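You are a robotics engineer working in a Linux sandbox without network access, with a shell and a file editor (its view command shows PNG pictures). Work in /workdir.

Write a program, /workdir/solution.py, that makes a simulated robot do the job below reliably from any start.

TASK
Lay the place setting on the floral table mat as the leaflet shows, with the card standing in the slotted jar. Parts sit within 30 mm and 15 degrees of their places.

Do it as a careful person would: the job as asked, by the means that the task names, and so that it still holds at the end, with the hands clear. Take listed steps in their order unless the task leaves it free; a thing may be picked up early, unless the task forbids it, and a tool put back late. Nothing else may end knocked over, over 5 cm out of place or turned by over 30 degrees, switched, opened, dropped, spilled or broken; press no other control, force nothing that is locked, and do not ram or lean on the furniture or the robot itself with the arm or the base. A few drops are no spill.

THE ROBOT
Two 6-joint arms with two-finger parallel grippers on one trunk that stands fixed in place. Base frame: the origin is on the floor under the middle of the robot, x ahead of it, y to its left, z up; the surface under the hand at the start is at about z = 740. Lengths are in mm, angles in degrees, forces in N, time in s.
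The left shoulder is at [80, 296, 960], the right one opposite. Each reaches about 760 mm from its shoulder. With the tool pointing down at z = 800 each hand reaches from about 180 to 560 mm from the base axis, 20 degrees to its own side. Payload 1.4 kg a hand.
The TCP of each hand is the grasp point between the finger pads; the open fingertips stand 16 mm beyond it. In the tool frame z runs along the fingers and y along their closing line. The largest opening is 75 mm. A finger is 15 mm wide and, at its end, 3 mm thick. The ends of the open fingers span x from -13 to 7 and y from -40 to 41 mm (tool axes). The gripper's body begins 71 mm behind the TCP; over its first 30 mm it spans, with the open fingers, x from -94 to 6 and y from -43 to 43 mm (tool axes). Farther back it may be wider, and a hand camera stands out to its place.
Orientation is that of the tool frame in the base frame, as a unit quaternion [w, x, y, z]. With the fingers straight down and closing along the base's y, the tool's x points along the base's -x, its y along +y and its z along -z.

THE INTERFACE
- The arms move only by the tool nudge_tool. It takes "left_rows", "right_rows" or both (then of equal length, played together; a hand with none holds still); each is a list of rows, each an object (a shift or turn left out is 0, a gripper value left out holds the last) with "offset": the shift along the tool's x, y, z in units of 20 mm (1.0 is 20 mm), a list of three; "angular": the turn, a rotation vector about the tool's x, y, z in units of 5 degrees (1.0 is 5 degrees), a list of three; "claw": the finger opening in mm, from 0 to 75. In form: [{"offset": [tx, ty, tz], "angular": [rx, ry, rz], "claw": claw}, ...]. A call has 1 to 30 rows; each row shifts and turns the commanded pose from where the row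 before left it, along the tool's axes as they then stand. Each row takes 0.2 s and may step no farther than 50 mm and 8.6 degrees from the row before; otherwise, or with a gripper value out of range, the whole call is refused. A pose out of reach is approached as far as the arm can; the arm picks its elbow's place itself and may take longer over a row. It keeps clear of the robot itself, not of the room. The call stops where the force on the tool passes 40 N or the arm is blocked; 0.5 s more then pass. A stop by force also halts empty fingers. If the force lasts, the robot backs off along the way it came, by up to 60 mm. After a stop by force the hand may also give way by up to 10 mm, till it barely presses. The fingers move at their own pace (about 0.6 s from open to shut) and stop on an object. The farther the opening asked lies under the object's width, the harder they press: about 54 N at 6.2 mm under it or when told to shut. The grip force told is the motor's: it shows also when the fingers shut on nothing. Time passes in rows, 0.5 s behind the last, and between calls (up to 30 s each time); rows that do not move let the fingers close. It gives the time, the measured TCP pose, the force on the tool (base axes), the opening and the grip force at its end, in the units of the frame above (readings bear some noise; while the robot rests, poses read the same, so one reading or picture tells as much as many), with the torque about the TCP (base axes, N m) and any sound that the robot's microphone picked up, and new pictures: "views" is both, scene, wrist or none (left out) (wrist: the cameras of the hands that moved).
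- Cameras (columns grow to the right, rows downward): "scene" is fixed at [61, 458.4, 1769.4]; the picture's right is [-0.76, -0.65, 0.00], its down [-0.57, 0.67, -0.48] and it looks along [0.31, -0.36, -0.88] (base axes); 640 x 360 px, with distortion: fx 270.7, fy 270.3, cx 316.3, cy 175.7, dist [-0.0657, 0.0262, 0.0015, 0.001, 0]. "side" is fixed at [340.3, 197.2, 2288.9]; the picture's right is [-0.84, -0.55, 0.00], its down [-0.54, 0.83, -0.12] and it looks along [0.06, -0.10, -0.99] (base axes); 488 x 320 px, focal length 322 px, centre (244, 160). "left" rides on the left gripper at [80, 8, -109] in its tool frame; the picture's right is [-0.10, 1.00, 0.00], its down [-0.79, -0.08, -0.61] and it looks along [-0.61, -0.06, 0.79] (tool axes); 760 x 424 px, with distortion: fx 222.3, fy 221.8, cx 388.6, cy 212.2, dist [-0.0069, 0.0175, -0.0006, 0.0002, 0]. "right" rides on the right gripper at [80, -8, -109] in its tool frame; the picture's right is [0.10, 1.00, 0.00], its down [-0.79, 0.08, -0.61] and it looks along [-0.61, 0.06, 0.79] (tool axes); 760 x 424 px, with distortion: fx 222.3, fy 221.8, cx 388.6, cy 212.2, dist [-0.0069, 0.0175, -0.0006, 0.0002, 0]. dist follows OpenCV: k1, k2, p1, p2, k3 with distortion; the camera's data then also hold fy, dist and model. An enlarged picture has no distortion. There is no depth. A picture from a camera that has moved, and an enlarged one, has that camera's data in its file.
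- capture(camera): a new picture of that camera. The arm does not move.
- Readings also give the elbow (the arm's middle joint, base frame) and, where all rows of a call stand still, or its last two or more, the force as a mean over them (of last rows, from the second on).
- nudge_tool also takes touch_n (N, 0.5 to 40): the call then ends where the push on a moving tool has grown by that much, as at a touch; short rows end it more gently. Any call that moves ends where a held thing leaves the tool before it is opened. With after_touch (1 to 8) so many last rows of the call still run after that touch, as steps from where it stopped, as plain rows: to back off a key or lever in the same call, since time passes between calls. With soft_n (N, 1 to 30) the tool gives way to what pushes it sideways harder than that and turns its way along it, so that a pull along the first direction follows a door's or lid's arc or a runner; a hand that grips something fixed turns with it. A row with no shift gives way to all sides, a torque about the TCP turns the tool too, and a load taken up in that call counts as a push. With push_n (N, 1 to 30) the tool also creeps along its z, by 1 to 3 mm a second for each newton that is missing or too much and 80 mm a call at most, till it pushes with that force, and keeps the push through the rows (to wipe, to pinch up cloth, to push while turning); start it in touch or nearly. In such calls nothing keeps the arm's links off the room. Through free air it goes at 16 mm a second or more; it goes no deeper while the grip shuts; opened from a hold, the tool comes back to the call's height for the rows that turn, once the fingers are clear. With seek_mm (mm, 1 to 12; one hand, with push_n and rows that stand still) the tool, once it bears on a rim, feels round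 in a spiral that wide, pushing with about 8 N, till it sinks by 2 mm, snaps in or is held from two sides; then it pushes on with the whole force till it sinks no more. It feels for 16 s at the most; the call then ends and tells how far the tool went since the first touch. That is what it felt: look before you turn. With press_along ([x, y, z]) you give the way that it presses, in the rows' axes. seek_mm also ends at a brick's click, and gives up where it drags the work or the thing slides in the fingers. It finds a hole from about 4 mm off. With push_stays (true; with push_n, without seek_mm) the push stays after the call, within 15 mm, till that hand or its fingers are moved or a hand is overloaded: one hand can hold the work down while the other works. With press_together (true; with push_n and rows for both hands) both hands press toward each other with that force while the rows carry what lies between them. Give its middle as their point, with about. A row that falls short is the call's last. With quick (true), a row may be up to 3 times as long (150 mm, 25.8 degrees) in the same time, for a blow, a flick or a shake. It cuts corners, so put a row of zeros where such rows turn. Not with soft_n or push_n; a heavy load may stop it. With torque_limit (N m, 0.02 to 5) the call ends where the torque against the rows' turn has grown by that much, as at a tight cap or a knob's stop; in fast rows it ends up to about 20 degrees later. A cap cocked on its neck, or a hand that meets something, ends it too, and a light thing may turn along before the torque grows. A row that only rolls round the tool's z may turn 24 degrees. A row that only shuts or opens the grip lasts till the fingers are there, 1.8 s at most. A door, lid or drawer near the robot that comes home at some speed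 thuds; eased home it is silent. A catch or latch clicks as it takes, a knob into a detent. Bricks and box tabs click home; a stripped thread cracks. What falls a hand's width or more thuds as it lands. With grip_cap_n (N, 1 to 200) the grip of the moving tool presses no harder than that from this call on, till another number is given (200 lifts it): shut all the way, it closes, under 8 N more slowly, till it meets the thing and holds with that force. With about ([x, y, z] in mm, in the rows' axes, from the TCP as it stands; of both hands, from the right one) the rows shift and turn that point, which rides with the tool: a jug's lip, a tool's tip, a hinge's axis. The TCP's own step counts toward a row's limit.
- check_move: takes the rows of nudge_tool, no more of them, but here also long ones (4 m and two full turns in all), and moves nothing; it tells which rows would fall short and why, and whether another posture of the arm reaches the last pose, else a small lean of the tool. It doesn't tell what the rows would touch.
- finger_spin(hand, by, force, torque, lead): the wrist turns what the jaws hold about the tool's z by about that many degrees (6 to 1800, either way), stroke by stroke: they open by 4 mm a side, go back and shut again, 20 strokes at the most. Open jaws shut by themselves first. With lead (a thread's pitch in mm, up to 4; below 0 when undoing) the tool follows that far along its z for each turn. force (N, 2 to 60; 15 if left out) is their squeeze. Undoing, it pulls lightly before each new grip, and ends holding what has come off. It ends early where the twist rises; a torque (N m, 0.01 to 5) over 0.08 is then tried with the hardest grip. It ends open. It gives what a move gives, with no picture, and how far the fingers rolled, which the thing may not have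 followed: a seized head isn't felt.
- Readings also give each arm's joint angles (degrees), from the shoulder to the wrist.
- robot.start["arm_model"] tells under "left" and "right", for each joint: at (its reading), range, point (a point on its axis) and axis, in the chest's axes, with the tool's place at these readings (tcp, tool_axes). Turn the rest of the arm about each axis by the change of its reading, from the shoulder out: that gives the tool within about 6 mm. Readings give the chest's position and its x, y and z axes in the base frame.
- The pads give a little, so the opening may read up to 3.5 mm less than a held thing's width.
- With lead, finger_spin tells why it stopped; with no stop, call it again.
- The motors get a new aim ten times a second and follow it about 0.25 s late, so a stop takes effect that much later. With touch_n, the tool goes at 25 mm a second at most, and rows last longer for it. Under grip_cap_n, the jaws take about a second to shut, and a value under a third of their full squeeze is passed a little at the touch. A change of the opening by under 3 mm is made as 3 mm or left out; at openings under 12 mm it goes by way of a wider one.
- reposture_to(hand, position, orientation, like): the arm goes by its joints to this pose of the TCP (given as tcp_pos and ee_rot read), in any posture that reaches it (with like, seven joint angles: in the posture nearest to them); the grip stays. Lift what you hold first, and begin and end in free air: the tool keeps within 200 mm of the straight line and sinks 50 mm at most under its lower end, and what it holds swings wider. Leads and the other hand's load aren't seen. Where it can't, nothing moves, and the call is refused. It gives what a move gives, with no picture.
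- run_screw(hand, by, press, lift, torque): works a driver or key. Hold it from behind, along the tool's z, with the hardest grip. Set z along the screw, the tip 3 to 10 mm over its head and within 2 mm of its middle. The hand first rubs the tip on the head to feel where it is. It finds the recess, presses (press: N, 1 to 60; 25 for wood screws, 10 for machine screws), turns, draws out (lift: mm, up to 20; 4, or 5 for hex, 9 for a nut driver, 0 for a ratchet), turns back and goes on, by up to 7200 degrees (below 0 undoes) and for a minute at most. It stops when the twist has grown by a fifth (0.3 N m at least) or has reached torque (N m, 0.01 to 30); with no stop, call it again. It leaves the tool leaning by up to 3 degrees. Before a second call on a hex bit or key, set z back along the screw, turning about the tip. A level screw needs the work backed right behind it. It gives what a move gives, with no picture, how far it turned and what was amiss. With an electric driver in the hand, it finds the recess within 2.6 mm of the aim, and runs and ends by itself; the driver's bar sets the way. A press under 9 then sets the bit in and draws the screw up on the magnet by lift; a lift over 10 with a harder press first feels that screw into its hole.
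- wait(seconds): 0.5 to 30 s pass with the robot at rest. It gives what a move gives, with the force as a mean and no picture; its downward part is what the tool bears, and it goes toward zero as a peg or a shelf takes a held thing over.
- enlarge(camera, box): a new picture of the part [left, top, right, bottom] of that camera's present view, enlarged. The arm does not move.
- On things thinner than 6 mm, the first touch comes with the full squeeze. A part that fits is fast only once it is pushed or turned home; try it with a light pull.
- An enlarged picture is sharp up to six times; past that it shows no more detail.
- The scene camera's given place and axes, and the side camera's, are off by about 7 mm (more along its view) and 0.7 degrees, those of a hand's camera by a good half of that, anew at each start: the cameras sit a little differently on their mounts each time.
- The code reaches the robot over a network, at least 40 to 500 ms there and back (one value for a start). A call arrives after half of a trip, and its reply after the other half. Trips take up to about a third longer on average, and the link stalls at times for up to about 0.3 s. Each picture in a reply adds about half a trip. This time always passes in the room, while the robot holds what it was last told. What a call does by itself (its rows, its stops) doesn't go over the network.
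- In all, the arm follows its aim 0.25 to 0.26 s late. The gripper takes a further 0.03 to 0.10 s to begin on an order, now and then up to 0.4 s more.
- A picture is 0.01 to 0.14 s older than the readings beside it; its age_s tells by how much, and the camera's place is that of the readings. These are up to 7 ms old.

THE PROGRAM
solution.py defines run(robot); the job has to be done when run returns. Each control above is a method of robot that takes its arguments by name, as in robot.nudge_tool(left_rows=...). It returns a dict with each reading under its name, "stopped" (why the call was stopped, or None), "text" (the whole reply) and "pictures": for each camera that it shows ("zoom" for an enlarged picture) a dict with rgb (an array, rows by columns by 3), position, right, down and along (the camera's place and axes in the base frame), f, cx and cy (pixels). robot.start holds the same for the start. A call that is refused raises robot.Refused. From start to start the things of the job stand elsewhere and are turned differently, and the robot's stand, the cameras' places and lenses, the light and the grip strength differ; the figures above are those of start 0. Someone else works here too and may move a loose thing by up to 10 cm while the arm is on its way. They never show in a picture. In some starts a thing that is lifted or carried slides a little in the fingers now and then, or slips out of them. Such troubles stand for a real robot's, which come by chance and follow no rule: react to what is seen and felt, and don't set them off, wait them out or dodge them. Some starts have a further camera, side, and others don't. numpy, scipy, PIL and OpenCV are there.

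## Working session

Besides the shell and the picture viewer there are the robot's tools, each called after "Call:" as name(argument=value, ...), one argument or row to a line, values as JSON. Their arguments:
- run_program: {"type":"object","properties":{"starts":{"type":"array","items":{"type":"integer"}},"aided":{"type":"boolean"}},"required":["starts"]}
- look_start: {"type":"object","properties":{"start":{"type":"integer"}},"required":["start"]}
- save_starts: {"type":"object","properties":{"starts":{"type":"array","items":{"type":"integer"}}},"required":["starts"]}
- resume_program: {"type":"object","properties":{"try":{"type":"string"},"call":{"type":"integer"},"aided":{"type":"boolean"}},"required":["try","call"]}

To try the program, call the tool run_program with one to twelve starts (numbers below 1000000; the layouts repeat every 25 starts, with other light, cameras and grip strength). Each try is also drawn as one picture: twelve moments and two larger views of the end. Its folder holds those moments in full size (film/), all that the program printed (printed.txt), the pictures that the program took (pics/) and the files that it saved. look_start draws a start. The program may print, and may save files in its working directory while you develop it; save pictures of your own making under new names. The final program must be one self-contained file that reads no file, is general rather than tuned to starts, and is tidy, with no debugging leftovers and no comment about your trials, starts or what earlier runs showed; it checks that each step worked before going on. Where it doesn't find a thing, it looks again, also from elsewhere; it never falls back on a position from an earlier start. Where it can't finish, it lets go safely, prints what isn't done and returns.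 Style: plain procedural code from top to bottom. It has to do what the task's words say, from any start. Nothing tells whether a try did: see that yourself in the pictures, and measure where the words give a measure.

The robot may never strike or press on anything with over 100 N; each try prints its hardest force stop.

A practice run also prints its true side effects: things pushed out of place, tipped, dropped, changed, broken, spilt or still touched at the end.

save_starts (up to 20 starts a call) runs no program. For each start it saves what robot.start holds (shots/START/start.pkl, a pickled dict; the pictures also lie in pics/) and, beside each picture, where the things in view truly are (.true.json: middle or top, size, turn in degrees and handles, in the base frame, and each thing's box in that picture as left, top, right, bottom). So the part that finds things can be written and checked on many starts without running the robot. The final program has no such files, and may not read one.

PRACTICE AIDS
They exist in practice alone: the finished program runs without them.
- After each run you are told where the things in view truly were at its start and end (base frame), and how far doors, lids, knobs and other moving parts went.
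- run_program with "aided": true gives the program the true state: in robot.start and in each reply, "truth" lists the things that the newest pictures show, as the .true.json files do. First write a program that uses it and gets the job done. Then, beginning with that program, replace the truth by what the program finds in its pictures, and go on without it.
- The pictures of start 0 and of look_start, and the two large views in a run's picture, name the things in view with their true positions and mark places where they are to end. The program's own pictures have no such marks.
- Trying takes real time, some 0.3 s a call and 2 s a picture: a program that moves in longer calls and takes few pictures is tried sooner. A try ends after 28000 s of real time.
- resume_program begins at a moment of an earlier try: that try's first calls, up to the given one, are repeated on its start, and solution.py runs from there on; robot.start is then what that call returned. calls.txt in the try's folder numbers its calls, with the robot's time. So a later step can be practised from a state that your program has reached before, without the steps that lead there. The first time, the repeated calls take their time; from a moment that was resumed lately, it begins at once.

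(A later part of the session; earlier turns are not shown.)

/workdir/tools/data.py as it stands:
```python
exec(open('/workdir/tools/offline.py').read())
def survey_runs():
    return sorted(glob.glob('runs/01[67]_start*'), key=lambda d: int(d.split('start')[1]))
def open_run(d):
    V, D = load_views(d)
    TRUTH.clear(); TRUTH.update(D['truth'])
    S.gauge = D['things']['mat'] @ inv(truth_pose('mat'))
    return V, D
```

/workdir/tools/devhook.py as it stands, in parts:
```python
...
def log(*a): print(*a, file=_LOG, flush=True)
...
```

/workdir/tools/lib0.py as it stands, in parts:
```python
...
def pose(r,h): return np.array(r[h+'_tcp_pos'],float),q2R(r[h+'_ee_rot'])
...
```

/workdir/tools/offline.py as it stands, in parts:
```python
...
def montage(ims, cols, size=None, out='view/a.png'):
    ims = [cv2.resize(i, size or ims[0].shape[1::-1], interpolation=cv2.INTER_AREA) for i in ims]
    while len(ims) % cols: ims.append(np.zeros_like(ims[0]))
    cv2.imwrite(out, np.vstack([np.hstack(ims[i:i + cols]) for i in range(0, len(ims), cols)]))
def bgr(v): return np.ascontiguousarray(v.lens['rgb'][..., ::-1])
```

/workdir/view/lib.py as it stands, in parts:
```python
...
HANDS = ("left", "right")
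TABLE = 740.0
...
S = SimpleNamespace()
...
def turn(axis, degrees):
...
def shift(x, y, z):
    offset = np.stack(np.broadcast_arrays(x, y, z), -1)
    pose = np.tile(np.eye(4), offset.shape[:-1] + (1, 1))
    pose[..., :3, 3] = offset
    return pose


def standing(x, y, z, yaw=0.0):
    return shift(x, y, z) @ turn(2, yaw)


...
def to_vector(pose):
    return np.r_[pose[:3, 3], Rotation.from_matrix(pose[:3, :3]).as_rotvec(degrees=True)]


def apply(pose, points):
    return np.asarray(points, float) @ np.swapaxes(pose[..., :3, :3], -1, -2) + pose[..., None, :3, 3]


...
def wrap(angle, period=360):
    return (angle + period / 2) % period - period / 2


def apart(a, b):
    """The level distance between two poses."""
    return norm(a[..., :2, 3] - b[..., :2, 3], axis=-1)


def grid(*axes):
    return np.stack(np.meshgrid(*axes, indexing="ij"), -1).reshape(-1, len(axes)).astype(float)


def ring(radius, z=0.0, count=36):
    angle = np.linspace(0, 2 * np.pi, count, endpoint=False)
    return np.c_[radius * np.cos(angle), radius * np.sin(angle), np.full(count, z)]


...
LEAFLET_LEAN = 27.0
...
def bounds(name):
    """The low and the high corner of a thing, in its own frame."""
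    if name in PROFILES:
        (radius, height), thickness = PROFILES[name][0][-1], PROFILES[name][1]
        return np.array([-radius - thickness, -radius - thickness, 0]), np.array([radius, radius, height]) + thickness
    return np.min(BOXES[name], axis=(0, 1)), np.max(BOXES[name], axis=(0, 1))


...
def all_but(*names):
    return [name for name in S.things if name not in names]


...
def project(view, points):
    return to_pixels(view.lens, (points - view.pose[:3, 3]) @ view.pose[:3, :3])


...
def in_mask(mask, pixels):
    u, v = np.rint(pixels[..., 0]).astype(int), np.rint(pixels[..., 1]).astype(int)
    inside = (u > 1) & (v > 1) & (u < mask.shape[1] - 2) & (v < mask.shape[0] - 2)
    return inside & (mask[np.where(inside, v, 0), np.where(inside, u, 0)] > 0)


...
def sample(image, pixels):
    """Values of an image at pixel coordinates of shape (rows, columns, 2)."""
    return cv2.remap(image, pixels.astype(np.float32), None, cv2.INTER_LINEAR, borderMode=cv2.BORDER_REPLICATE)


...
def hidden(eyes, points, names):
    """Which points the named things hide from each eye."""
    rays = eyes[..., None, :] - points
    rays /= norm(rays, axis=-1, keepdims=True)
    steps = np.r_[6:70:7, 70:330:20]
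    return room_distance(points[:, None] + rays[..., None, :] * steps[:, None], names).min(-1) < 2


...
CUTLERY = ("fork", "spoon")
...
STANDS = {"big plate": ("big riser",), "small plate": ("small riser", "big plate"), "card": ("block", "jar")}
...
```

View /workdir/view/a.png

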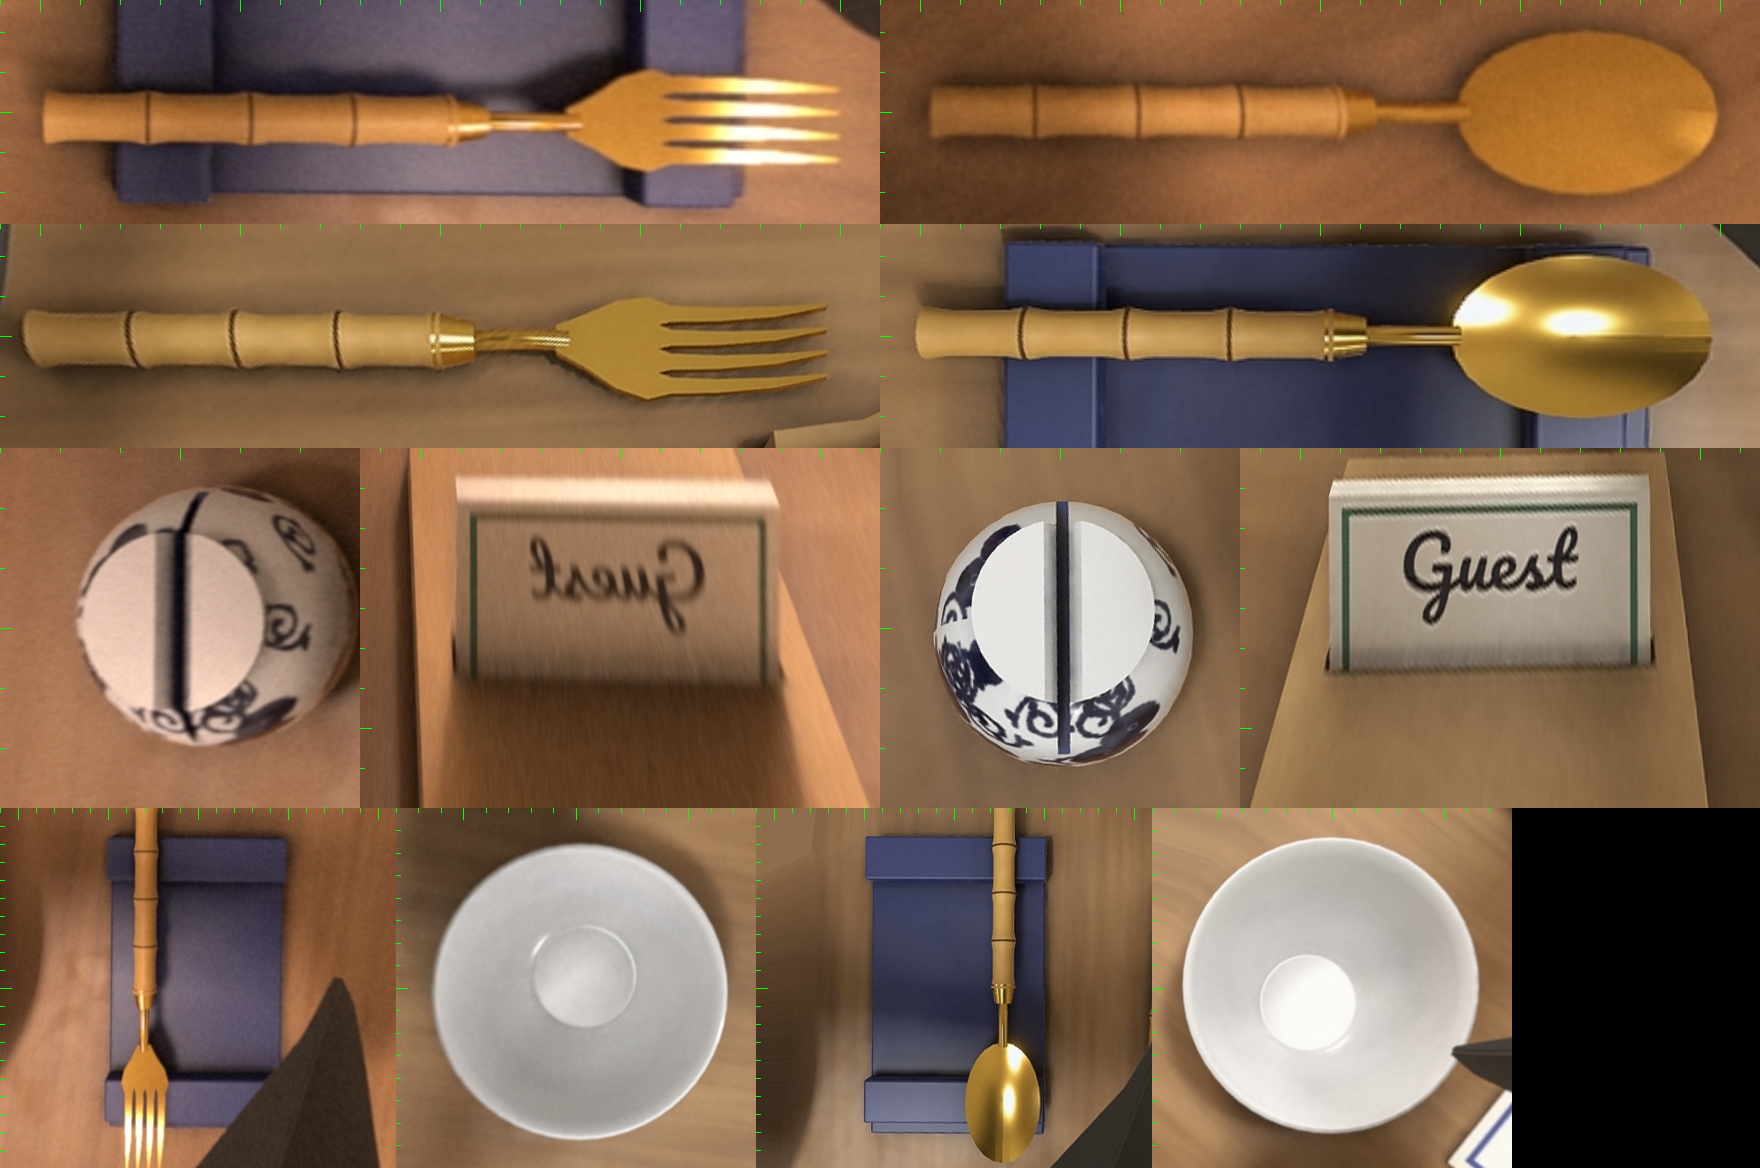

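```bash
cd /workdir && cat > src/50_see.py <<'E'
# ---------------------------------------------------------------- finding things in pictures

KINDS = ("yellow", "gold", "blue", "green", "pale", "edge", "dark")


def ramp(value, low, high):
    return np.clip((value - low) / (high - low), 0, 1)


def tints(rgb):
    """Red against green and green against blue."""
    return -np.diff(np.log(rgb + 8), axis=-1)


def learn_wood(views):
    """The tint of the bare table in these views, against which all colours are judged."""
    points = apply(S.things["table"], grid(np.arange(-200, 460, 15), np.arange(-600, 601, 15), [0]))
    seen = []
    for view in views:
        pixels = project(view, points)
        seen.append(tints(sample(view.rgb, pixels[None])[0, in_mask(view.free, pixels)]))
    seen = np.vstack(seen)
    return np.median(seen[seen.sum(1) > np.percentile(seen.sum(1), 80) - 0.2], axis=0)


def kind_maps(view):
    """For each pixel, how much it is of each of the KINDS, from 0 to 1."""
    if not hasattr(view, "maps"):
        per_mm = view.lens["f"] / max(1.15 * (view.pose[2, 3] - TABLE - 15), 100)
        blur = max(0.6 * per_mm, 0.7)
        rgb = cv2.GaussianBlur(view.rgb, (0, 0), blur)
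        red, warm = np.moveaxis(tints(rgb) - S.wood[view.hand], -1, 0)
        yellow = np.minimum(warm - 1.3 * red, 1.5 * warm)
        blue, green = ramp(-warm, 0.48, 0.6), ramp(np.minimum(-red - 0.1, warm - 1.3 * red - 0.1), 0.1, 0.22)
        level = np.log(rgb + 20)
        slope = np.sqrt(sum(cv2.Sobel(level, -1, *axis) ** 2 for axis in ((1, 0), (0, 1))).max(-1)) / 8 * blur
        size = 2 * int(4 * per_mm + 1) + 1
        valley = cv2.morphologyEx(level[..., 0], cv2.MORPH_BLACKHAT, np.ones((size, size)))
        pale = ramp(-red - warm, 0.15, 0.4) * (1 - blue) * (1 - green)
        view.maps = np.stack([ramp(yellow, 0.06, 0.16), ramp(yellow, 0.26, 0.4), blue, green, pale,
                              slope ** 2 / (slope ** 2 + 0.025 ** 2), ramp(valley, 0.15, 0.7)], -1).astype(np.float32)
    return view.maps


E
cat >> tools/data.py <<'E'
_open_run = open_run
def open_run(d):
    V, D = _open_run(d)
    S.wood = D.get('wood') or {h: learn_wood([v for v in V if v.hand == h and v.tag == 'sweep']) for h in HANDS}
    return V, D
def kind_image(v):
    m = kind_maps(v); k = {n: m[..., i, None] for i, n in enumerate(KINDS)}
    a = k['yellow'] * [0, 140, 255] + k['gold'] * [0, 115, 0] + k['blue'] * [255, 60, 0] + k['green'] * [0, 220, 0] + k['pale'] * 170
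    b = k['edge'] * [0, 200, 0] + k['dark'] * [0, 0, 255]
    return [np.clip(x * (0.4 + 0.6 * v.free[..., None]), 0, 255).astype(np.uint8) for x in (a, b)]
E
cat > /tmp/c3.py <<'E'
exec(open('/workdir/tools/data.py').read())
ims=[]
for s,tag,i in ((8,'sweep',0),(6,'sweep',5),(0,'card',1),(0,'small plate',0),(10,'jar',0)):
    V,D=open_run(f'runs/017_start{s}'); print(S.wood)
    v=[v for v in V if v.tag==tag][i]
    ims+=[bgr(v)]+kind_image(v)
montage(ims,3,(570,318))
E
python3 /tmp/c3.py
```

```text
{'left': array([0.1, 0.3], dtype=float32), 'right': array([0.3, 0.4], dtype=float32)}
{'left': array([0.2, 0.3], dtype=float32), 'right': array([0.3, 0.4], dtype=float32)}
{'left': array([0.4, 0.4], dtype=float32), 'right': array([0.3, 0.3], dtype=float32)}
{'left': array([0.4, 0.4], dtype=float32), 'right': array([0.3, 0.3], dtype=float32)}
{'left': array([0.3, 0.4], dtype=float32), 'right': array([0.3, 0.4], dtype=float32)}
```

View /workdir/view/a.png

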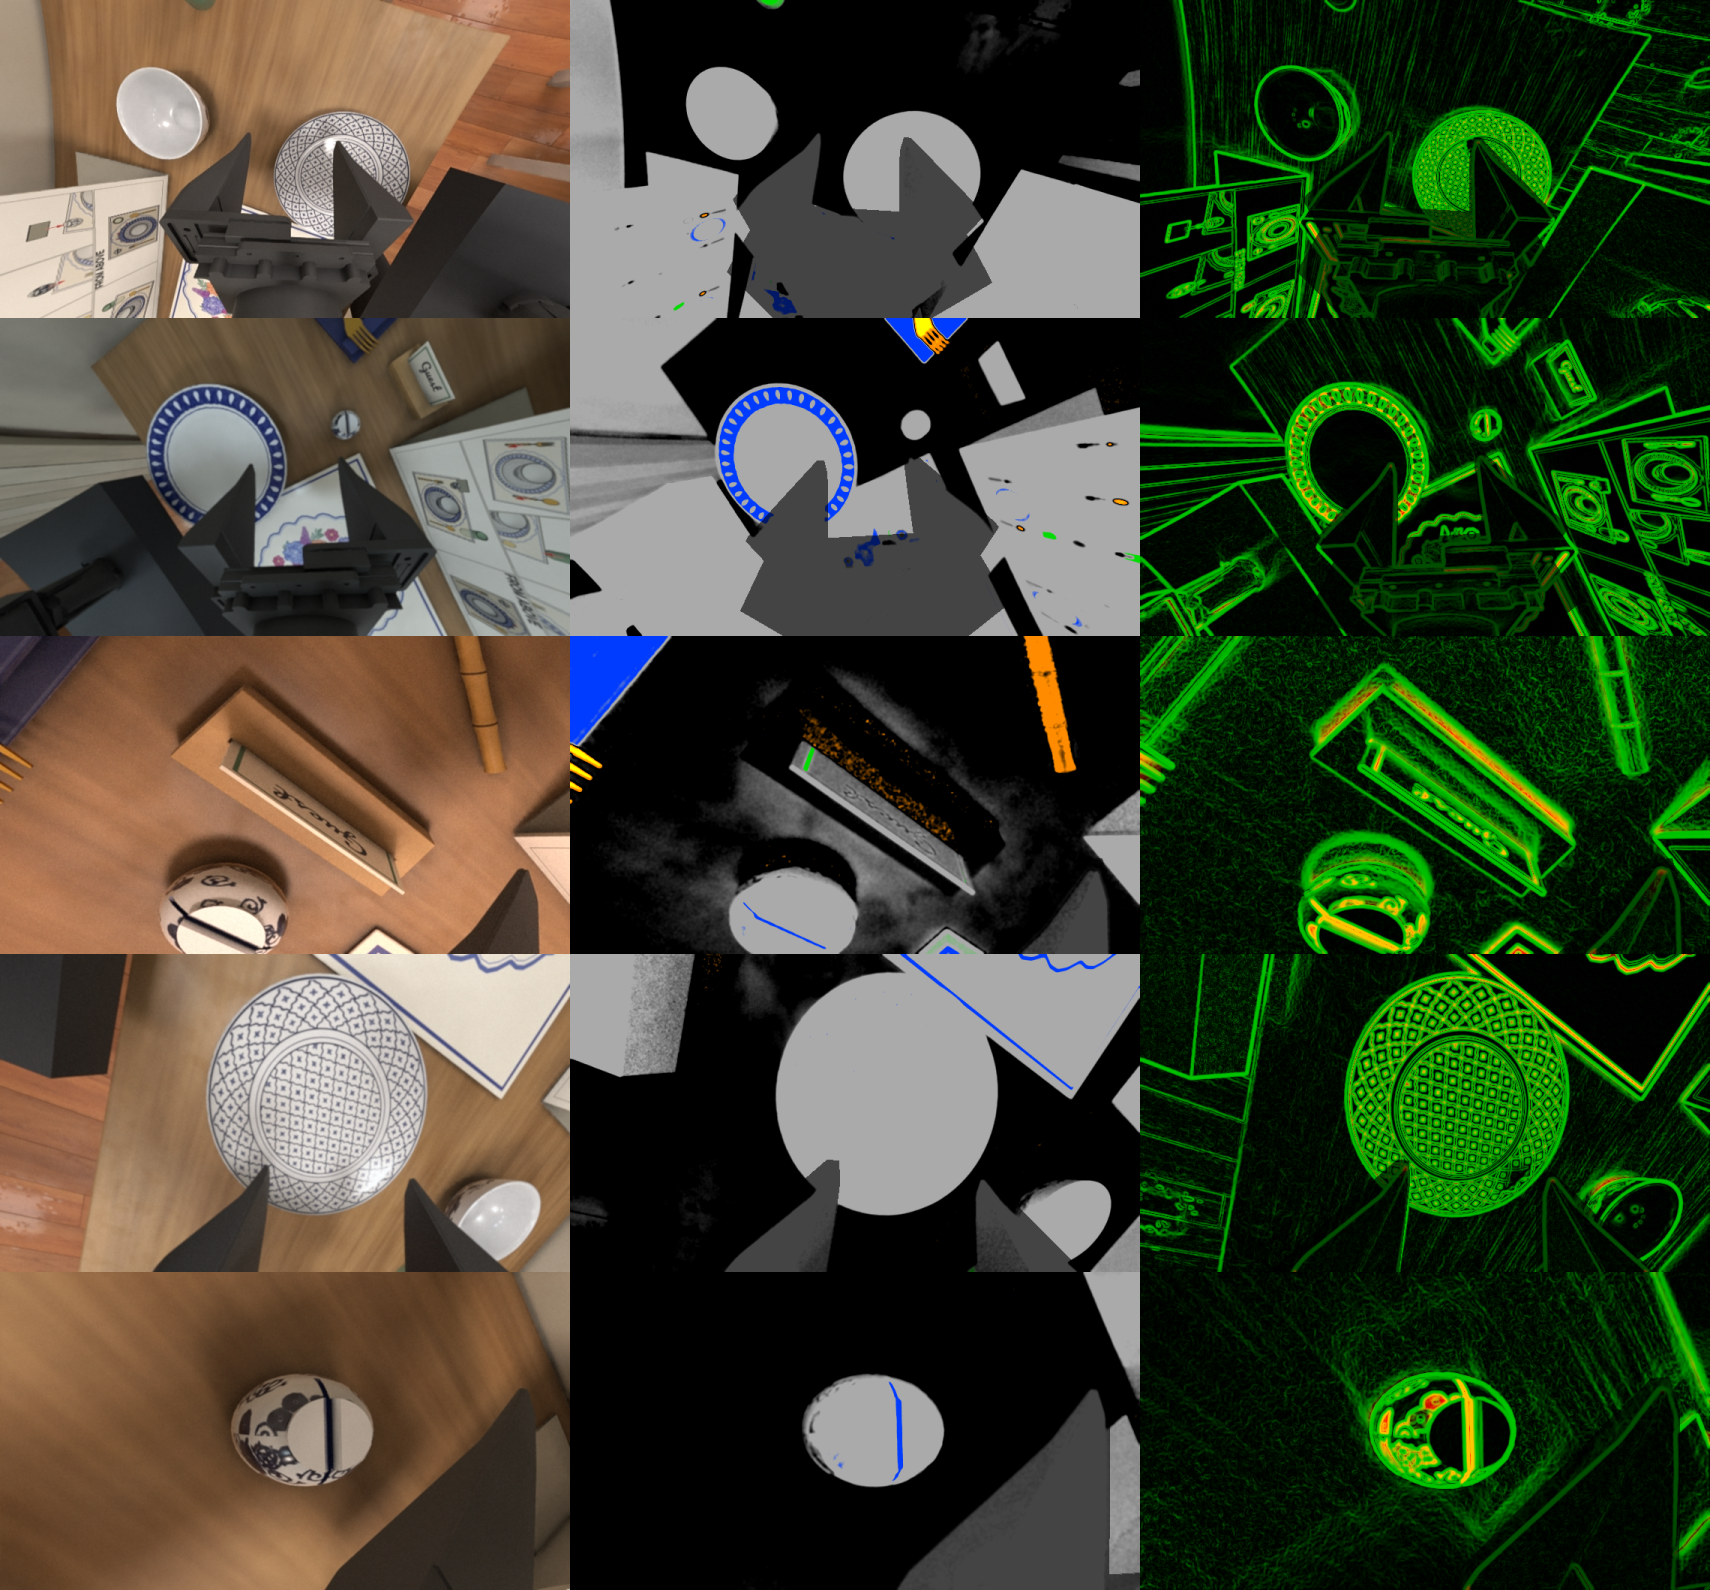

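```bash
cd /workdir && sed -i 's/0.025 \*\* 2/0.035 ** 2/' src/50_see.py && cat > /tmp/p1.py <<'E'
exec(open('/workdir/tools/data.py').read())
acc={}
zs={'big plate':lambda r:np.interp(r,[88,133],[4,20]),'small plate':lambda r:np.interp(r,[68,103],[4,20]),'bowl':lambda r:67,'glass':lambda r:100,'jar':lambda r:np.interp(r,[15,21,23.5],[43,33,22])}
rs={'big plate':np.r_[84:140:2],'small plate':np.r_[40:114:3],'bowl':np.r_[56:76:1],'glass':np.r_[22:38:1],'jar':np.r_[4:32:2]}
for d in survey_runs():
    V,D=open_run(d)
    for v in V:
        if v.tag in zs:
            P=np.array([ring(r,zs[v.tag](r),90) for r in rs[v.tag]]); px=project(v,apply(S.things[v.tag],P)); ok=in_mask(v.free,px)
            m=kind_maps(v); val=np.stack([sample(m[...,k].copy(),px) for k in range(len(KINDS))],-1)
            acc.setdefault(v.tag,[]).append((val*ok[...,None]).sum(1)/np.maximum(ok.sum(1),1)[:,None])
for n,a in acc.items():
    a=np.mean(a,0); print(n,'\n r     ',' '.join(f'{r:3d}' for r in rs[n]))
    for k,kind in enumerate(KINDS):
        if a[:,k].max()>0.15: print(f' {kind:6s}',' '.join(f'{int(x*100):3d}' for x in a[:,k]))
E
python3 /tmp/p1.py
```

```text
big plate 
 r       84  86  88  90  92  94  96  98 100 102 104 106 108 110 112 114 116 118 120 122 124 126 128 130 132 134 136 138
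 blue     0   0   0   0   0   0   0   0   5  10   4  36  83  92  87  77  69  64  60  60  64  74  83  55  12   1   0   0
 pale   100 100 100 100 100 100  99  99  94  89  95  63  16   7  12  22  30  35  39  39  35  25  16  43  84  76  37  23
 edge     1   2   3   2   3   3   4  28  65  69  51  74  61  41  47  50  49  48  47  46  49  53  54  69  71  72  48  21
 dark     0   0   0   0   0   0   0   1  22  24   4  12  25  19   9   4   3   3   3   5   8  19  34  25   5   1   1   1
jar 
 r        4   6   8  10  12  14  16  18  20  22  24  26  28  30
 pale    88  92  94  95  96  95  92  90  88  84  56  29  13   9
 edge    63  39  28  23  23  40  63  63  63  66  62  44  24  14
 dark    31  19  14  11   8  11  24  21  14  11   8   5   2   0
small plate 
 r       40  43  46  49  52  55  58  61  64  67  70  73  76  79  82  85  88  91  94  97 100 103 106 109 112
 pale    99  99  99  99  99  99  99  99  99 100  99  99  99  99  99  99  99  99  98  99  98  85  35  16  17
 edge    55  55  57  56  56  58  60  69  58  41  53  66  59  66  60  61  63  59  64  57  61  76  43  14  12
 dark    11  11  12  11  12  13  14  18   8   2  11  19  13  20  13  16  18  13  19  13  16  18   3   1   1
bowl 
 r       56  57  58  59  60  61  62  63  64  65  66  67  68  69  70  71  72  73  74  75
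 pale    99  99  98  98  98  98  98  96  90  79  65  46  28  14   8   6   6   5   5   5
 edge     2   3   3   4   5   8  14  23  35  43  49  49  38  25  14  11  10  10   9   9
glass 
 r       22  23  24  25  26  27  28  29  30  31  32  33  34  35  36  37
 green   86  85  83  82  80  78  77  74  67  54  38  27  19  13  10   8
 edge     5   6   7  12  15  23  32  37  35  41  35  25  19  14  10   9
```

```bash
cd /workdir && cat >> src/50_see.py <<'E'
def rings(*radii_and_heights):
    return np.vstack([ring(radius, height, 24) @ turn(2, 7 * radius)[:3, :3] for radius, height in radii_and_heights])


def pattern(*zones):
    """Points of a thing with the kind of pixel that is expected there (weight over 0) or not expected (under 0)."""
    points = np.vstack([points for _, _, points in zones])
    kinds = np.concatenate([[KINDS.index(kind)] * len(points) for kind, _, points in zones])
    weights = np.concatenate([[weight / len(points)] * len(points) for _, weight, points in zones])
    return SimpleNamespace(points=points, kinds=kinds, weights=weights / weights[weights > 0].sum())


def cutlery_pattern(head_x, head_half_width):
    x, y = np.random.default_rng(0).uniform((-106, -27), (106, 27), (1500, 2)).T
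    half = np.interp(x, (-99, -98, 10, 13, *head_x), (-9, 6.5, 6.5, 2.5, *head_half_width))
    points, beyond, head = np.c_[x, y, np.where(x < 30, 6.5, 4.5)], np.abs(y) - half, x > 30
    return pattern(("yellow", 1, points[(beyond < 0) & ~head]), ("yellow", -1, points[(beyond > 0) & (beyond < 7) & ~head]),
                   ("yellow", 0.4, points[(beyond < 0) & head]), ("gold", 0.2, points[(beyond < 0) & head]),
                   ("yellow", -0.8, points[(beyond > 0) & (beyond < 7) & head]))


def card_frame(margin):
    """Points round the card's outline, in its plane."""
    return np.vstack([grid([0], (-40 - margin, 40 + margin), np.arange(15, 55, 4)), grid([0], np.arange(-38, 39, 4), [55 + margin])])


PATTERNS = {
    "leaflet": pattern(
        ("pale", 1, grid([0], np.arange(-200, 201, 20), (4, 10, 30)) @ turn(1, -LEAFLET_LEAN)[:3, :3]),
        ("pale", 1, grid([0], (-206, -198, 198, 206), np.arange(10, 200, 20)) @ turn(1, -LEAFLET_LEAN)[:3, :3]),
        ("pale", -1, grid((-4, -10, -18), np.arange(-200, 201, 20), [0])),
        ("pale", -1, grid([0], (-222, -214, 214, 222), np.arange(0, 100, 10)) @ turn(1, -LEAFLET_LEAN)[:3, :3])),
    "big plate": pattern(("blue", 1, rings((108, 11), (110, 12), (113, 13), (126, 17), (128, 18), (129, 18.5))),
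                         ("blue", -1, rings((95, 6), (103, 9), (105, 10), (132, 20), (134, 20), (140, 20)))),
    "small plate": pattern(("pale", 1, rings((90, 14), (98, 18), (102, 19), (103, 20))),
                           ("pale", -1, rings((106, 20), (108, 20), (112, 20))),
                           ("edge", 1, rings((80, 10), (90, 14), (96, 17), (101, 19), (103, 20), (104, 20))),
                           ("edge", -0.7, rings((108, 20), (110, 20), (114, 20)))),
    "bowl": pattern(("pale", 1, rings((30, 67), (55, 67), (62, 67), (64, 67))), ("pale", -0.7, rings((68, 67), (70, 67), (75, 67))),
                    ("edge", 1, rings((65.5, 67), (66, 67), (66.5, 67))), ("edge", -1.3, rings((45, 67), (56, 67), (60, 67), (62, 67)))),
    "glass": pattern(("green", 1, rings((15, 100), (26, 100), (29, 100), (10, 60), (20, 20))),
                     ("green", -1, rings((32, 100), (34, 100), (39, 100))),
                     ("edge", 0.5, rings((30, 100), (31, 100))), ("edge", -0.5, rings((24, 100), (36, 100)))),
    "rest": pattern(("blue", 1, grid(np.arange(-47, 48, 15.6), (-82, -70, 70, 82), [18])),
                    ("blue", 1, grid((-47, -38, 0, 38, 47), np.arange(-60, 61, 20), [8])),
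                    ("blue", -1, grid(np.arange(-45, 46, 15), (-96, -89, 89, 96), [12])),
                    ("blue", -1, grid((-61, -54, 54, 61), np.arange(-75, 76, 25), [8]))),
    "jar": pattern(("pale", 1, rings((8, 43), (14, 43), (19, 33))), ("pale", -0.6, rings((28, 28), (33, 28))),
                   ("edge", 1, rings((15.3, 43), (18, 38), (21, 31))), ("edge", -0.7, rings((31, 28), (35, 28))),
                   ("edge", -0.7, grid((-10, -8, -6, 6, 8, 10), (-6, -3, 0, 3, 6), [43])),
                   ("dark", 1, grid((-0.6, 0, 0.6), np.arange(-14, 15, 2), [41]))),
    "card": pattern(("pale", 1, np.vstack([card_frame(-1), card_frame(-3), card_frame(-9)])),
                    ("pale", -1, np.vstack([card_frame(1.5), card_frame(4), card_frame(8)])),
                    ("edge", 0.7, np.vstack([card_frame(0), card_frame(-5)])), ("edge", -0.7, np.vstack([card_frame(5), card_frame(8)]))),
    "spoon": cutlery_pattern((34, 37, 43, 53, 66, 79, 89, 95, 98, 99), (2.5, 8.5, 14, 18.3, 20, 18.3, 14, 8.5, 0, -9)),
    "fork": cutlery_pattern((31, 40, 52, 75, 97, 98), (2.5, 8, 13, 11.5, 10, -9)),
}


def trust(view, points, names):
    """How much a view tells about each point: nothing if it is hidden, more if it is large and seen from above."""
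    rays = view.pose[:3, 3] - points
    distance = norm(rays, axis=-1)
    seen = in_mask(view.free, project(view, points))
    seen[seen] = ~hidden(view.pose[:3, 3], points[seen], names)
    return seen * np.minimum(view.lens["f"] / distance, 2) * np.clip(rays[..., 2] / distance, 0, 0.85) ** 3


def kinds_at(view, points, kinds):
    maps = kind_maps(view)
    u, v = np.moveaxis(np.rint(project(view, points)).astype(int), -1, 0)
    return maps[np.clip(v, 0, len(maps) - 1), np.clip(u, 0, maps.shape[1] - 1), kinds]


def screens(name):
    """The things that may hide a thing."""
    return all_but(name, "table", "mat", "rest", "walls", "unseen", *STANDS.get(name, ()))


def fit(name, pose, views, spread, rounds=12):
    """The pose near the given one at which the thing's pattern fits the views best, its score and the share seen.

    The spread gives the range of the search: level shift, height, turn and tilt.
    """
    shape = PATTERNS[name]
    shares = np.array([trust(view, apply(pose, shape.points), screens(name)) for view in views])
    shares /= np.maximum(shares.sum(0), 0.1)
    used = [(view, share * shape.weights) for view, share in zip(views, shares) if share.mean() > 0.03]
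    seen = (np.abs(shape.weights) @ sum(shares)) / np.abs(shape.weights).sum()
    level, height, yaw, tilt = spread
    spread = np.array([level, level, height, tilt * (name not in CUTLERY), tilt, yaw]) + 1e-6
    middle, scatter = np.zeros(6), np.eye(6)
    random = np.random.default_rng(0)
    for _ in range(rounds):
        tried = np.vstack([middle, random.multivariate_normal(middle, scatter, 120)])
        poses = pose @ shift(*(tried * spread).T[:3]) @ turn(2, tried[:, 5] * spread[5])
        poses = poses @ turn(1, tried[:, 4] * spread[4]) @ turn(0, tried[:, 3] * spread[3])
        scores = sum((kinds_at(view, apply(poses, shape.points), shape.kinds) @ weights for view, weights in used), np.zeros(121))
        best = tried[np.argsort(0.004 * (tried ** 2).sum(1) - scores)[:20]]
        middle, scatter = best.mean(0), 0.35 * scatter + 0.65 * np.cov(best.T)
    return SimpleNamespace(pose=poses[0], score=scores[0] / max(seen, 0.6), seen=seen)


def guesses(name, views, centre, reach, heights):
    """The most promising poses of a thing on the table within reach of a centre."""
    step, pad = 4.0, 60
    shape = PATTERNS[name]
    low, high = (apply(S.things["table"], [bounds("table")[side]])[0, :2] for side in (0, 1))
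    xs, ys = (np.arange(max(c - reach, a + 20), min(c + reach, b - 20), step) for c, a, b in zip(centre, low, high))
    pad = int(norm(shape.points[:, :2], axis=1).max() / step) + 2
    wide = [axis[0] + step * np.arange(-pad, len(axis) + pad) for axis in (xs, ys)]
    coarse = grid(wide[0][::4], wide[1][::4], [TABLE + heights[0] + shape.points[:, 2].mean()])
    shares = [trust(view, coarse, screens(name)).reshape(len(wide[0][::4]), -1) for view in views]
    total = np.maximum(sum(shares), 0.1)
    used = [(view, np.kron(share / total, np.ones((4, 4)))[:len(wide[0]), :len(wide[1])])
            for view, share in zip(views, shares) if share.any()]
    layers, found = {}, []
    kept = np.random.default_rng(0).choice(len(shape.points), 150, p=np.abs(shape.weights) / np.abs(shape.weights).sum())
    for height in heights:
        for yaw in TURNS.get(name, [0]):
            score = np.zeros((len(xs), len(ys)), np.float32)
            for (x, y, z), kind, weight in zip(apply(turn(2, yaw), shape.points[kept]), shape.kinds[kept], shape.weights[kept]):
                z = TABLE + 6 * round((height + z) / 6)
                if z not in layers:
                    points = grid(*wide, [z]).reshape(len(wide[0]), -1, 3)
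                    layers[z] = np.zeros((len(KINDS),) + points.shape[:2], np.float32)
                    for view, share in used:
                        layers[z][:, share > 0] += kinds_at(view, points[share > 0], slice(None)).T * share[share > 0]
                i, j = pad + round(x / step), pad + round(y / step)
                score += np.sign(weight) * layers[z][kind, i:i + len(xs), j:j + len(ys)]
            for i, j in np.argwhere((score == cv2.dilate(score, np.ones((11, 11)))) & (score > max(0.7 * score.max(), 0))):
                found.append((score[i, j], xs[i], ys[j], TABLE + height, yaw))
    best = []
    for _, x, y, z, yaw in sorted(found, reverse=True):
        if len(best) < 5 and all(np.hypot(x - a, y - b) > 25 or abs(wrap(yaw - c)) > 25 for a, b, _, c in best):
            best.append((x, y, z, yaw))
    return [standing(*spot) for spot in best]


TURNS = {"leaflet": range(-15, 16, 3), "rest": range(-90, 90, 6), "jar": range(-90, 90, 15), "card": range(-90, 90, 8),
         "fork": range(0, 360, 5), "spoon": range(0, 360, 5)}
HEIGHTS = {"big plate": (30, 2), "small plate": (30, 2), "fork": (2, 16), "spoon": (2, 16), "card": (7,)}


def spread_for(name, level):
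    turns = name in TURNS
    return level, (7 if name in CUTLERY else 2), turns * level * 60 / bounds(name)[1][:2].max(), 5 * (name in CUTLERY)


def search(name, views, centre, reach):
    fits = [fit(name, pose, views, spread_for(name, 4), 6) for pose in guesses(name, views, centre, reach, HEIGHTS.get(name, (1,)))]
    S.fits = fits
    if not fits:
        return None
    return fit(name, max(fits, key=lambda found: found.score).pose, views, spread_for(name, 2))


E
cat > /tmp/s1.py <<'E'
exec(open('/workdir/tools/data.py').read())
names=sys.argv[1].split(',') if sys.argv[1]!='all' else list(PATTERNS)
for d in survey_runs():
    if sys.argv[2:] and d.split('start')[1] not in sys.argv[2:]: continue
    V,D=open_run(d); T=dict(S.things); views=[v for v in V if v.tag=='sweep']
    S.things={n:T[n] for n in ('trunk','mat','table','walls')}
    out=[]; t=time.time()
    for n in PATTERNS:
        if n in names:
            f=search(n,views,T['mat'][:2,3]+(235,0),110) if n=='leaflet' else search(n,views,(500,0),900)
            if f is None: out.append(n+' NONE'); continue
            e=to_vector(inv(T[n])@f.pose); yaw=wrap(e[5],360 if n in CUTLERY else 180) if n in TURNS else 0
            other=max([g.score for g in S.fits if apart(g.pose,f.pose)>25]+[0])
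            out.append(f"{n[:5]} {f.score:.2f}/{other:.2f} {norm(e[:2]):.0f},{e[2]:.0f}"+(f",{yaw:.0f}" if n in TURNS else ''))
        S.things[n]=T[n]
    print(d.split('start')[1],' | '.join(out),f'{time.time()-t:.0f}s',flush=True)
E
python3 /tmp/s1.py all 0 1 2
```

```text
0 leafl 0.78/0.46 1,1,-0 | big p 0.85/0.00 2,-1 | small 0.58/0.19 1,1 | bowl 0.73/0.00 1,2 | glass 0.61/0.00 4,5 | rest 0.78/0.48 1,-3,-1 | jar 0.66/0.44 2,0,-1 | card 0.50/0.41 194,-0,-2 | spoon 0.62/0.47 3,4,0 | fork 0.54/0.40 11,-5,-0 34s
1 leafl 0.67/0.39 3,4,-0 | big p 0.89/0.00 2,-1 | small 0.71/0.27 1,0 | bowl 0.72/0.00 2,1 | glass 0.66/0.00 3,5 | rest 0.69/0.43 2,-1,0 | jar 0.82/0.44 1,2,-1 | card 0.42/0.29 590,0,21 | spoon 0.66/0.58 1,2,0 | fork 0.60/0.42 2,1,-0 37s
2 leafl 0.82/0.42 1,1,0 | big p 0.92/0.00 0,-0 | small 0.54/0.16 3,0 | bowl 0.86/0.00 3,0 | glass 0.71/0.00 3,1 | rest 0.77/0.51 1,-1,0 | jar 0.78/0.33 1,5,0 | card 0.45/0.22 278,0,-29 | spoon 0.64/0.46 4,9,0 | fork 0.53/0.46 5,-2,-1 31s
```

```bash
cd /workdir && cat > /tmp/s2.py <<'E'
exec(open('/workdir/tools/data.py').read())
import cProfile,pstats
n=sys.argv[1]
for s in sys.argv[2:]:
    V,D=open_run(glob.glob(f'runs/01[67]_start{s}')[0]); T=dict(S.things); views=[v for v in V if v.tag=='sweep']
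    S.things={k:T[k] for k in T if k not in (n,'block')}
    t=time.time(); [kind_maps(v) for v in views]; print('maps',time.time()-t)
    pr=cProfile.Profile(); pr.enable()
    f=search(n,views,(500,0),900); pr.disable()
    g=fit(n,T[n],views,spread_for(n,2)); print('truth',to_vector(T[n])[[0,1,2,5]],round(g.score,2),to_vector(inv(T[n])@g.pose))
    for g in S.fits: print('   ',to_vector(g.pose)[[0,1,2,5]],round(g.score,2),round(g.seen,2))
pstats.Stats(pr).sort_stats('cumtime').print_stats(9)
E
python3 /tmp/s2.py card 0 1 2 | grep -v '^$' | cut -c1-150
```

```text
maps 0.9373700618743896
truth [583.1 246.9 746.5   1.9] 0.51 [ 1.   0.5  1.5  0.  -0.   0.1]
    [509.2  66.8 746.4   0.1] 0.53 0.89
    [ 262.  -106.8  746.9   65.7] 0.04 0.39
    [534.  -36.5 747.3  -0.5] 0.19 0.98
    [ 231.9 -235.7  747.4    0.3] 0.41 1.0
    [507.    7.4 745.4 -48.1] -0.13 0.51
maps 0.7011241912841797
truth [688.2 183.2 746.5 -20.8] 0.52 [ 1.6  0.9  1.3  0.  -0.   0.1]
    [ 271.7 -233.3  747.3   -0.1] 0.4 1.0
    [535.3  -2.9 746.9 -90.1] 0.0 0.03
    [ 584.6 -420.1  746.8   71. ] -0.05 0.76
    [553.3  45.6 746.2 -59.2] 0.29 1.0
    [263.7 -21.4 745.3 -18.9] 0.14 0.86
maps 0.6830270290374756
truth [566.7 297.6 746.5  -7.2] 0.45 [0.3 0.  3.3 0.  0.  2.2]
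    [416.8 334.1 747.7  66.6] 0.08 0.88
    [520.9 -61.5 746.1  16.9] 0.22 0.57
    [ 655.1 -125.7  746.9   21.9] 0.0 0.0
    [602.1 204.6 746.7 -42.9] 0.1 0.94
    [511.   25.  746.9 -36.5] 0.43 0.48
         72845 function calls in 3.581 seconds
   Ordered by: cumulative time
   List reduced from 187 to 9 due to restriction <9>
   ncalls  tottime  percall  cumtime  percall filename:lineno(function)
        1    0.000    0.000    3.581    3.581 view/lib.py:961(search)
        1    1.333    1.333    2.231    2.231 view/lib.py:915(guesses)
        6    0.023    0.004    1.349    0.225 view/lib.py:891(fit)
      180    0.360    0.002    1.021    0.006 view/lib.py:880(kinds_at)
       49    0.002    0.000    0.844    0.017 {built-in method builtins.sum}
      132    0.011    0.000    0.843    0.006 view/lib.py:909(<genexpr>)
       70    0.010    0.000    0.809    0.012 view/lib.py:871(trust)
       70    0.019    0.000    0.763    0.011 view/lib.py:715(hidden)
       70    0.291    0.004    0.729    0.010 view/lib.py:297(room_distance)
```

```bash
cd /workdir && python3 - <<'E'
p='src/50_see.py'; s=open(p).read()
a=s.index('    "card": pattern('); b=s.index('    "spoon": cutlery')
s=s[:a]+'''    "card": pattern(("pale", 1, np.vstack([card_frame(-1.5), card_frame(-4), card_frame(-9), card_frame(-18)])),
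                    ("pale", -0.7, np.vstack([card_frame(1.5), card_frame(4), card_frame(9)])),
                    ("pale", -0.6, grid((-18, -10, 10, 18), np.arange(-48, 49, 12), [13])),
                    ("edge", 0.6, np.vstack([card_frame(0), card_frame(-5)])),
                    ("edge", -0.6, np.vstack([card_frame(6), card_frame(10)]))),
'''+s[b:]
s=s.replace('''("yellow", 0.4, points[(beyond < 0) & head]), ("gold", 0.2, points[(beyond < 0) & head]),
''','''("yellow", 0.6, points[(beyond < 0) & (beyond > -6) & head]), ("gold", 0.2, points[(beyond < 0) & head]),
''')
s=s.replace('''    layers, found = {}, []
''','''    blind = 0.5 * (1 - sum((share for _, share in used), np.zeros((len(wide[0]), len(wide[1]))))).astype(np.float32)
    layers, found = {}, []
''')
s=s.replace('''                i, j = pad + round(x / step), pad + round(y / step)
                score += np.sign(weight) * layers[z][kind, i:i + len(xs), j:j + len(ys)]
''','''                i, j = pad + round(x / step), pad + round(y / step)
                window = np.s_[i:i + len(xs), j:j + len(ys)]
                score += layers[z][kind][window] if weight > 0 else -layers[z][kind][window] - blind[window]
''').replace("step, pad = 4.0, 60","step = 4.0")
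open(p,'w').write(s)
E
(python3 /tmp/s1.py all 0 1 2 3 4 6 7 > /tmp/o1 &  python3 /tmp/s1.py all 8 9 10 11 12 13 22 > /tmp/o2; wait); cat /tmp/o1 /tmp/o2
```

```text
0 leafl 0.78/0.46 1,1,-0 | big p 0.85/0.00 2,-1 | small 0.58/0.00 1,1 | bowl 0.73/0.00 1,2 | glass 0.61/0.00 4,5 | rest 0.78/0.48 1,-3,-1 | jar 0.66/0.28 2,0,-1 | card 0.52/0.36 1,2,-0 | spoon 0.65/0.42 2,2,-0 | fork 0.52/0.35 3,-3,-0 28s
1 leafl 0.67/0.39 3,4,-0 | big p 0.89/0.00 2,-1 | small 0.71/0.27 1,0 | bowl 0.72/0.00 2,1 | glass 0.66/0.00 3,5 | rest 0.69/0.43 2,-1,0 | jar 0.82/0.35 1,2,-1 | card 0.46/0.31 2,2,0 | spoon 0.66/0.48 1,2,0 | fork 0.63/0.36 2,2,-0 30s
2 leafl 0.82/0.42 1,1,0 | big p 0.92/0.10 0,-0 | small 0.54/0.16 3,0 | bowl 0.86/0.00 3,0 | glass 0.71/0.00 3,1 | rest 0.77/0.51 1,-1,0 | jar 0.78/0.00 1,5,0 | card 0.50/0.35 0,4,2 | spoon 0.66/0.38 3,8,0 | fork 0.49/0.36 5,-2,-1 26s
3 leafl 0.81/0.30 1,-1,1 | big p 0.94/0.00 2,0 | small 0.50/0.15 1,1 | bowl 0.77/0.00 1,1 | glass 0.61/0.00 0,1 | rest 0.80/0.49 1,1,1 | jar 0.78/0.00 2,1,-0 | card 0.55/0.32 1,4,-1 | spoon 0.70/0.42 3,10,-0 | fork 0.52/0.35 8,3,0 27s
4 leafl 0.73/0.45 3,1,1 | big p 0.87/0.09 0,-1 | small 0.72/0.15 1,-0 | bowl 0.79/0.00 1,2 | glass 0.73/0.00 3,4 | rest 0.72/0.36 4,2,-0 | jar 0.61/0.39 4,5,-4 | card 0.56/0.31 1,5,-2 | spoon 0.61/0.46 12,16,0 | fork 0.59/0.36 2,7,-0 25s
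6 leafl 0.80/0.39 0,2,1 | big p 0.73/0.00 2,-2 | small 0.72/0.00 2,-0 | bowl 0.79/0.00 2,-1 | glass 0.74/0.00 3,-0 | rest 0.72/0.46 3,-1,0 | jar 0.73/0.00 2,6,-2 | card 0.58/0.24 2,3,-1 | spoon 0.65/0.38 7,6,0 | fork 0.49/0.38 7,0,1 25s
7 leafl 0.84/0.34 3,3,0 | big p 0.84/0.00 1,-1 | small 0.65/0.19 2,-2 | bowl 0.78/0.00 3,-0 | glass 0.64/0.00 3,3 | rest 0.73/0.41 2,-3,0 | jar 0.67/0.30 2,2,-0 | card 0.56/0.29 2,6,0 | spoon 0.60/0.37 1,7,0 | fork 0.50/0.26 3,3,0 27s
8 leafl 0.68/0.27 1,0,0 | big p 0.82/0.11 2,-1 | small 0.68/0.00 2,-0 | bowl 0.83/0.00 2,-1 | glass 0.79/0.00 4,5 | rest 0.77/0.50 1,-1,0 | jar 0.72/0.33 2,1,0 | card 0.58/0.39 1,2,0 | spoon 0.66/0.42 7,10,0 | fork 0.48/0.39 6,0,0 29s
9 leafl 0.78/0.55 1,-1,0 | big p 0.81/0.10 1,0 | small 0.62/0.14 3,-1 | bowl 0.82/0.00 1,0 | glass 0.66/0.00 0,0 | rest 0.72/0.46 1,-2,-1 | jar 0.81/0.00 1,1,1 | card 0.58/0.43 1,2,-1 | spoon 0.73/0.55 2,2,-0 | fork 0.69/0.41 4,4,-1 28s
10 leafl 0.80/0.47 3,0,-1 | big p 0.91/0.00 2,1 | small 0.71/0.10 2,0 | bowl 0.79/0.00 3,-1 | glass 0.72/0.00 3,-0 | rest 0.82/0.38 2,0,-0 | jar 0.66/0.00 2,3,1 | card 0.59/0.25 2,3,1 | spoon 0.67/0.44 7,3,-1 | fork 0.38/0.34 3,-1,1 22s
11 leafl 0.77/0.39 1,1,-0 | big p 0.82/0.09 2,1 | small 0.62/0.00 2,-0 | bowl 0.82/0.00 2,1 | glass 0.69/0.00 1,1 | rest 0.74/0.47 2,1,0 | jar 0.88/0.00 2,6,1 | card 0.55/0.25 1,5,1 | spoon 0.70/0.44 1,3,-1 | fork 0.58/0.34 3,3,-0 24s
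12 leafl 0.77/0.45 3,-2,-0 | big p 0.69/0.12 1,-1 | small 0.61/0.18 1,-2 | bowl 0.77/0.00 3,0 | glass 0.79/0.00 2,4 | rest 0.85/0.32 4,2,2 | jar 0.71/0.31 1,2,-0 | card 0.58/0.37 1,5,0 | spoon 0.57/0.40 9,12,4 | fork 0.54/0.25 4,0,1 24s
13 leafl 0.59/0.29 2,-2,-0 | big p 0.86/0.17 1,-0 | small 0.63/0.29 2,-1 | bowl 0.73/0.00 2,-0 | glass 0.68/0.00 3,1 | rest 0.68/0.34 1,-3,-0 | jar 0.77/0.45 1,2,1 | card 0.58/0.33 3,2,-1 | spoon 0.69/0.52 1,2,-0 | fork 0.66/0.37 2,3,1 28s
22 leafl 0.76/0.46 3,-1,0 | big p 0.82/0.06 6,-0 | small 0.61/0.00 2,-0 | bowl 0.79/0.00 1,2 | glass 0.69/0.00 2,2 | rest 0.62/0.49 4,-3,1 | jar 0.63/0.26 4,-1,1 | card 0.48/0.31 5,0,-1 | spoon 0.53/0.53 212,-15,123 | fork 0.63/0.41 9,2,0 26s
```

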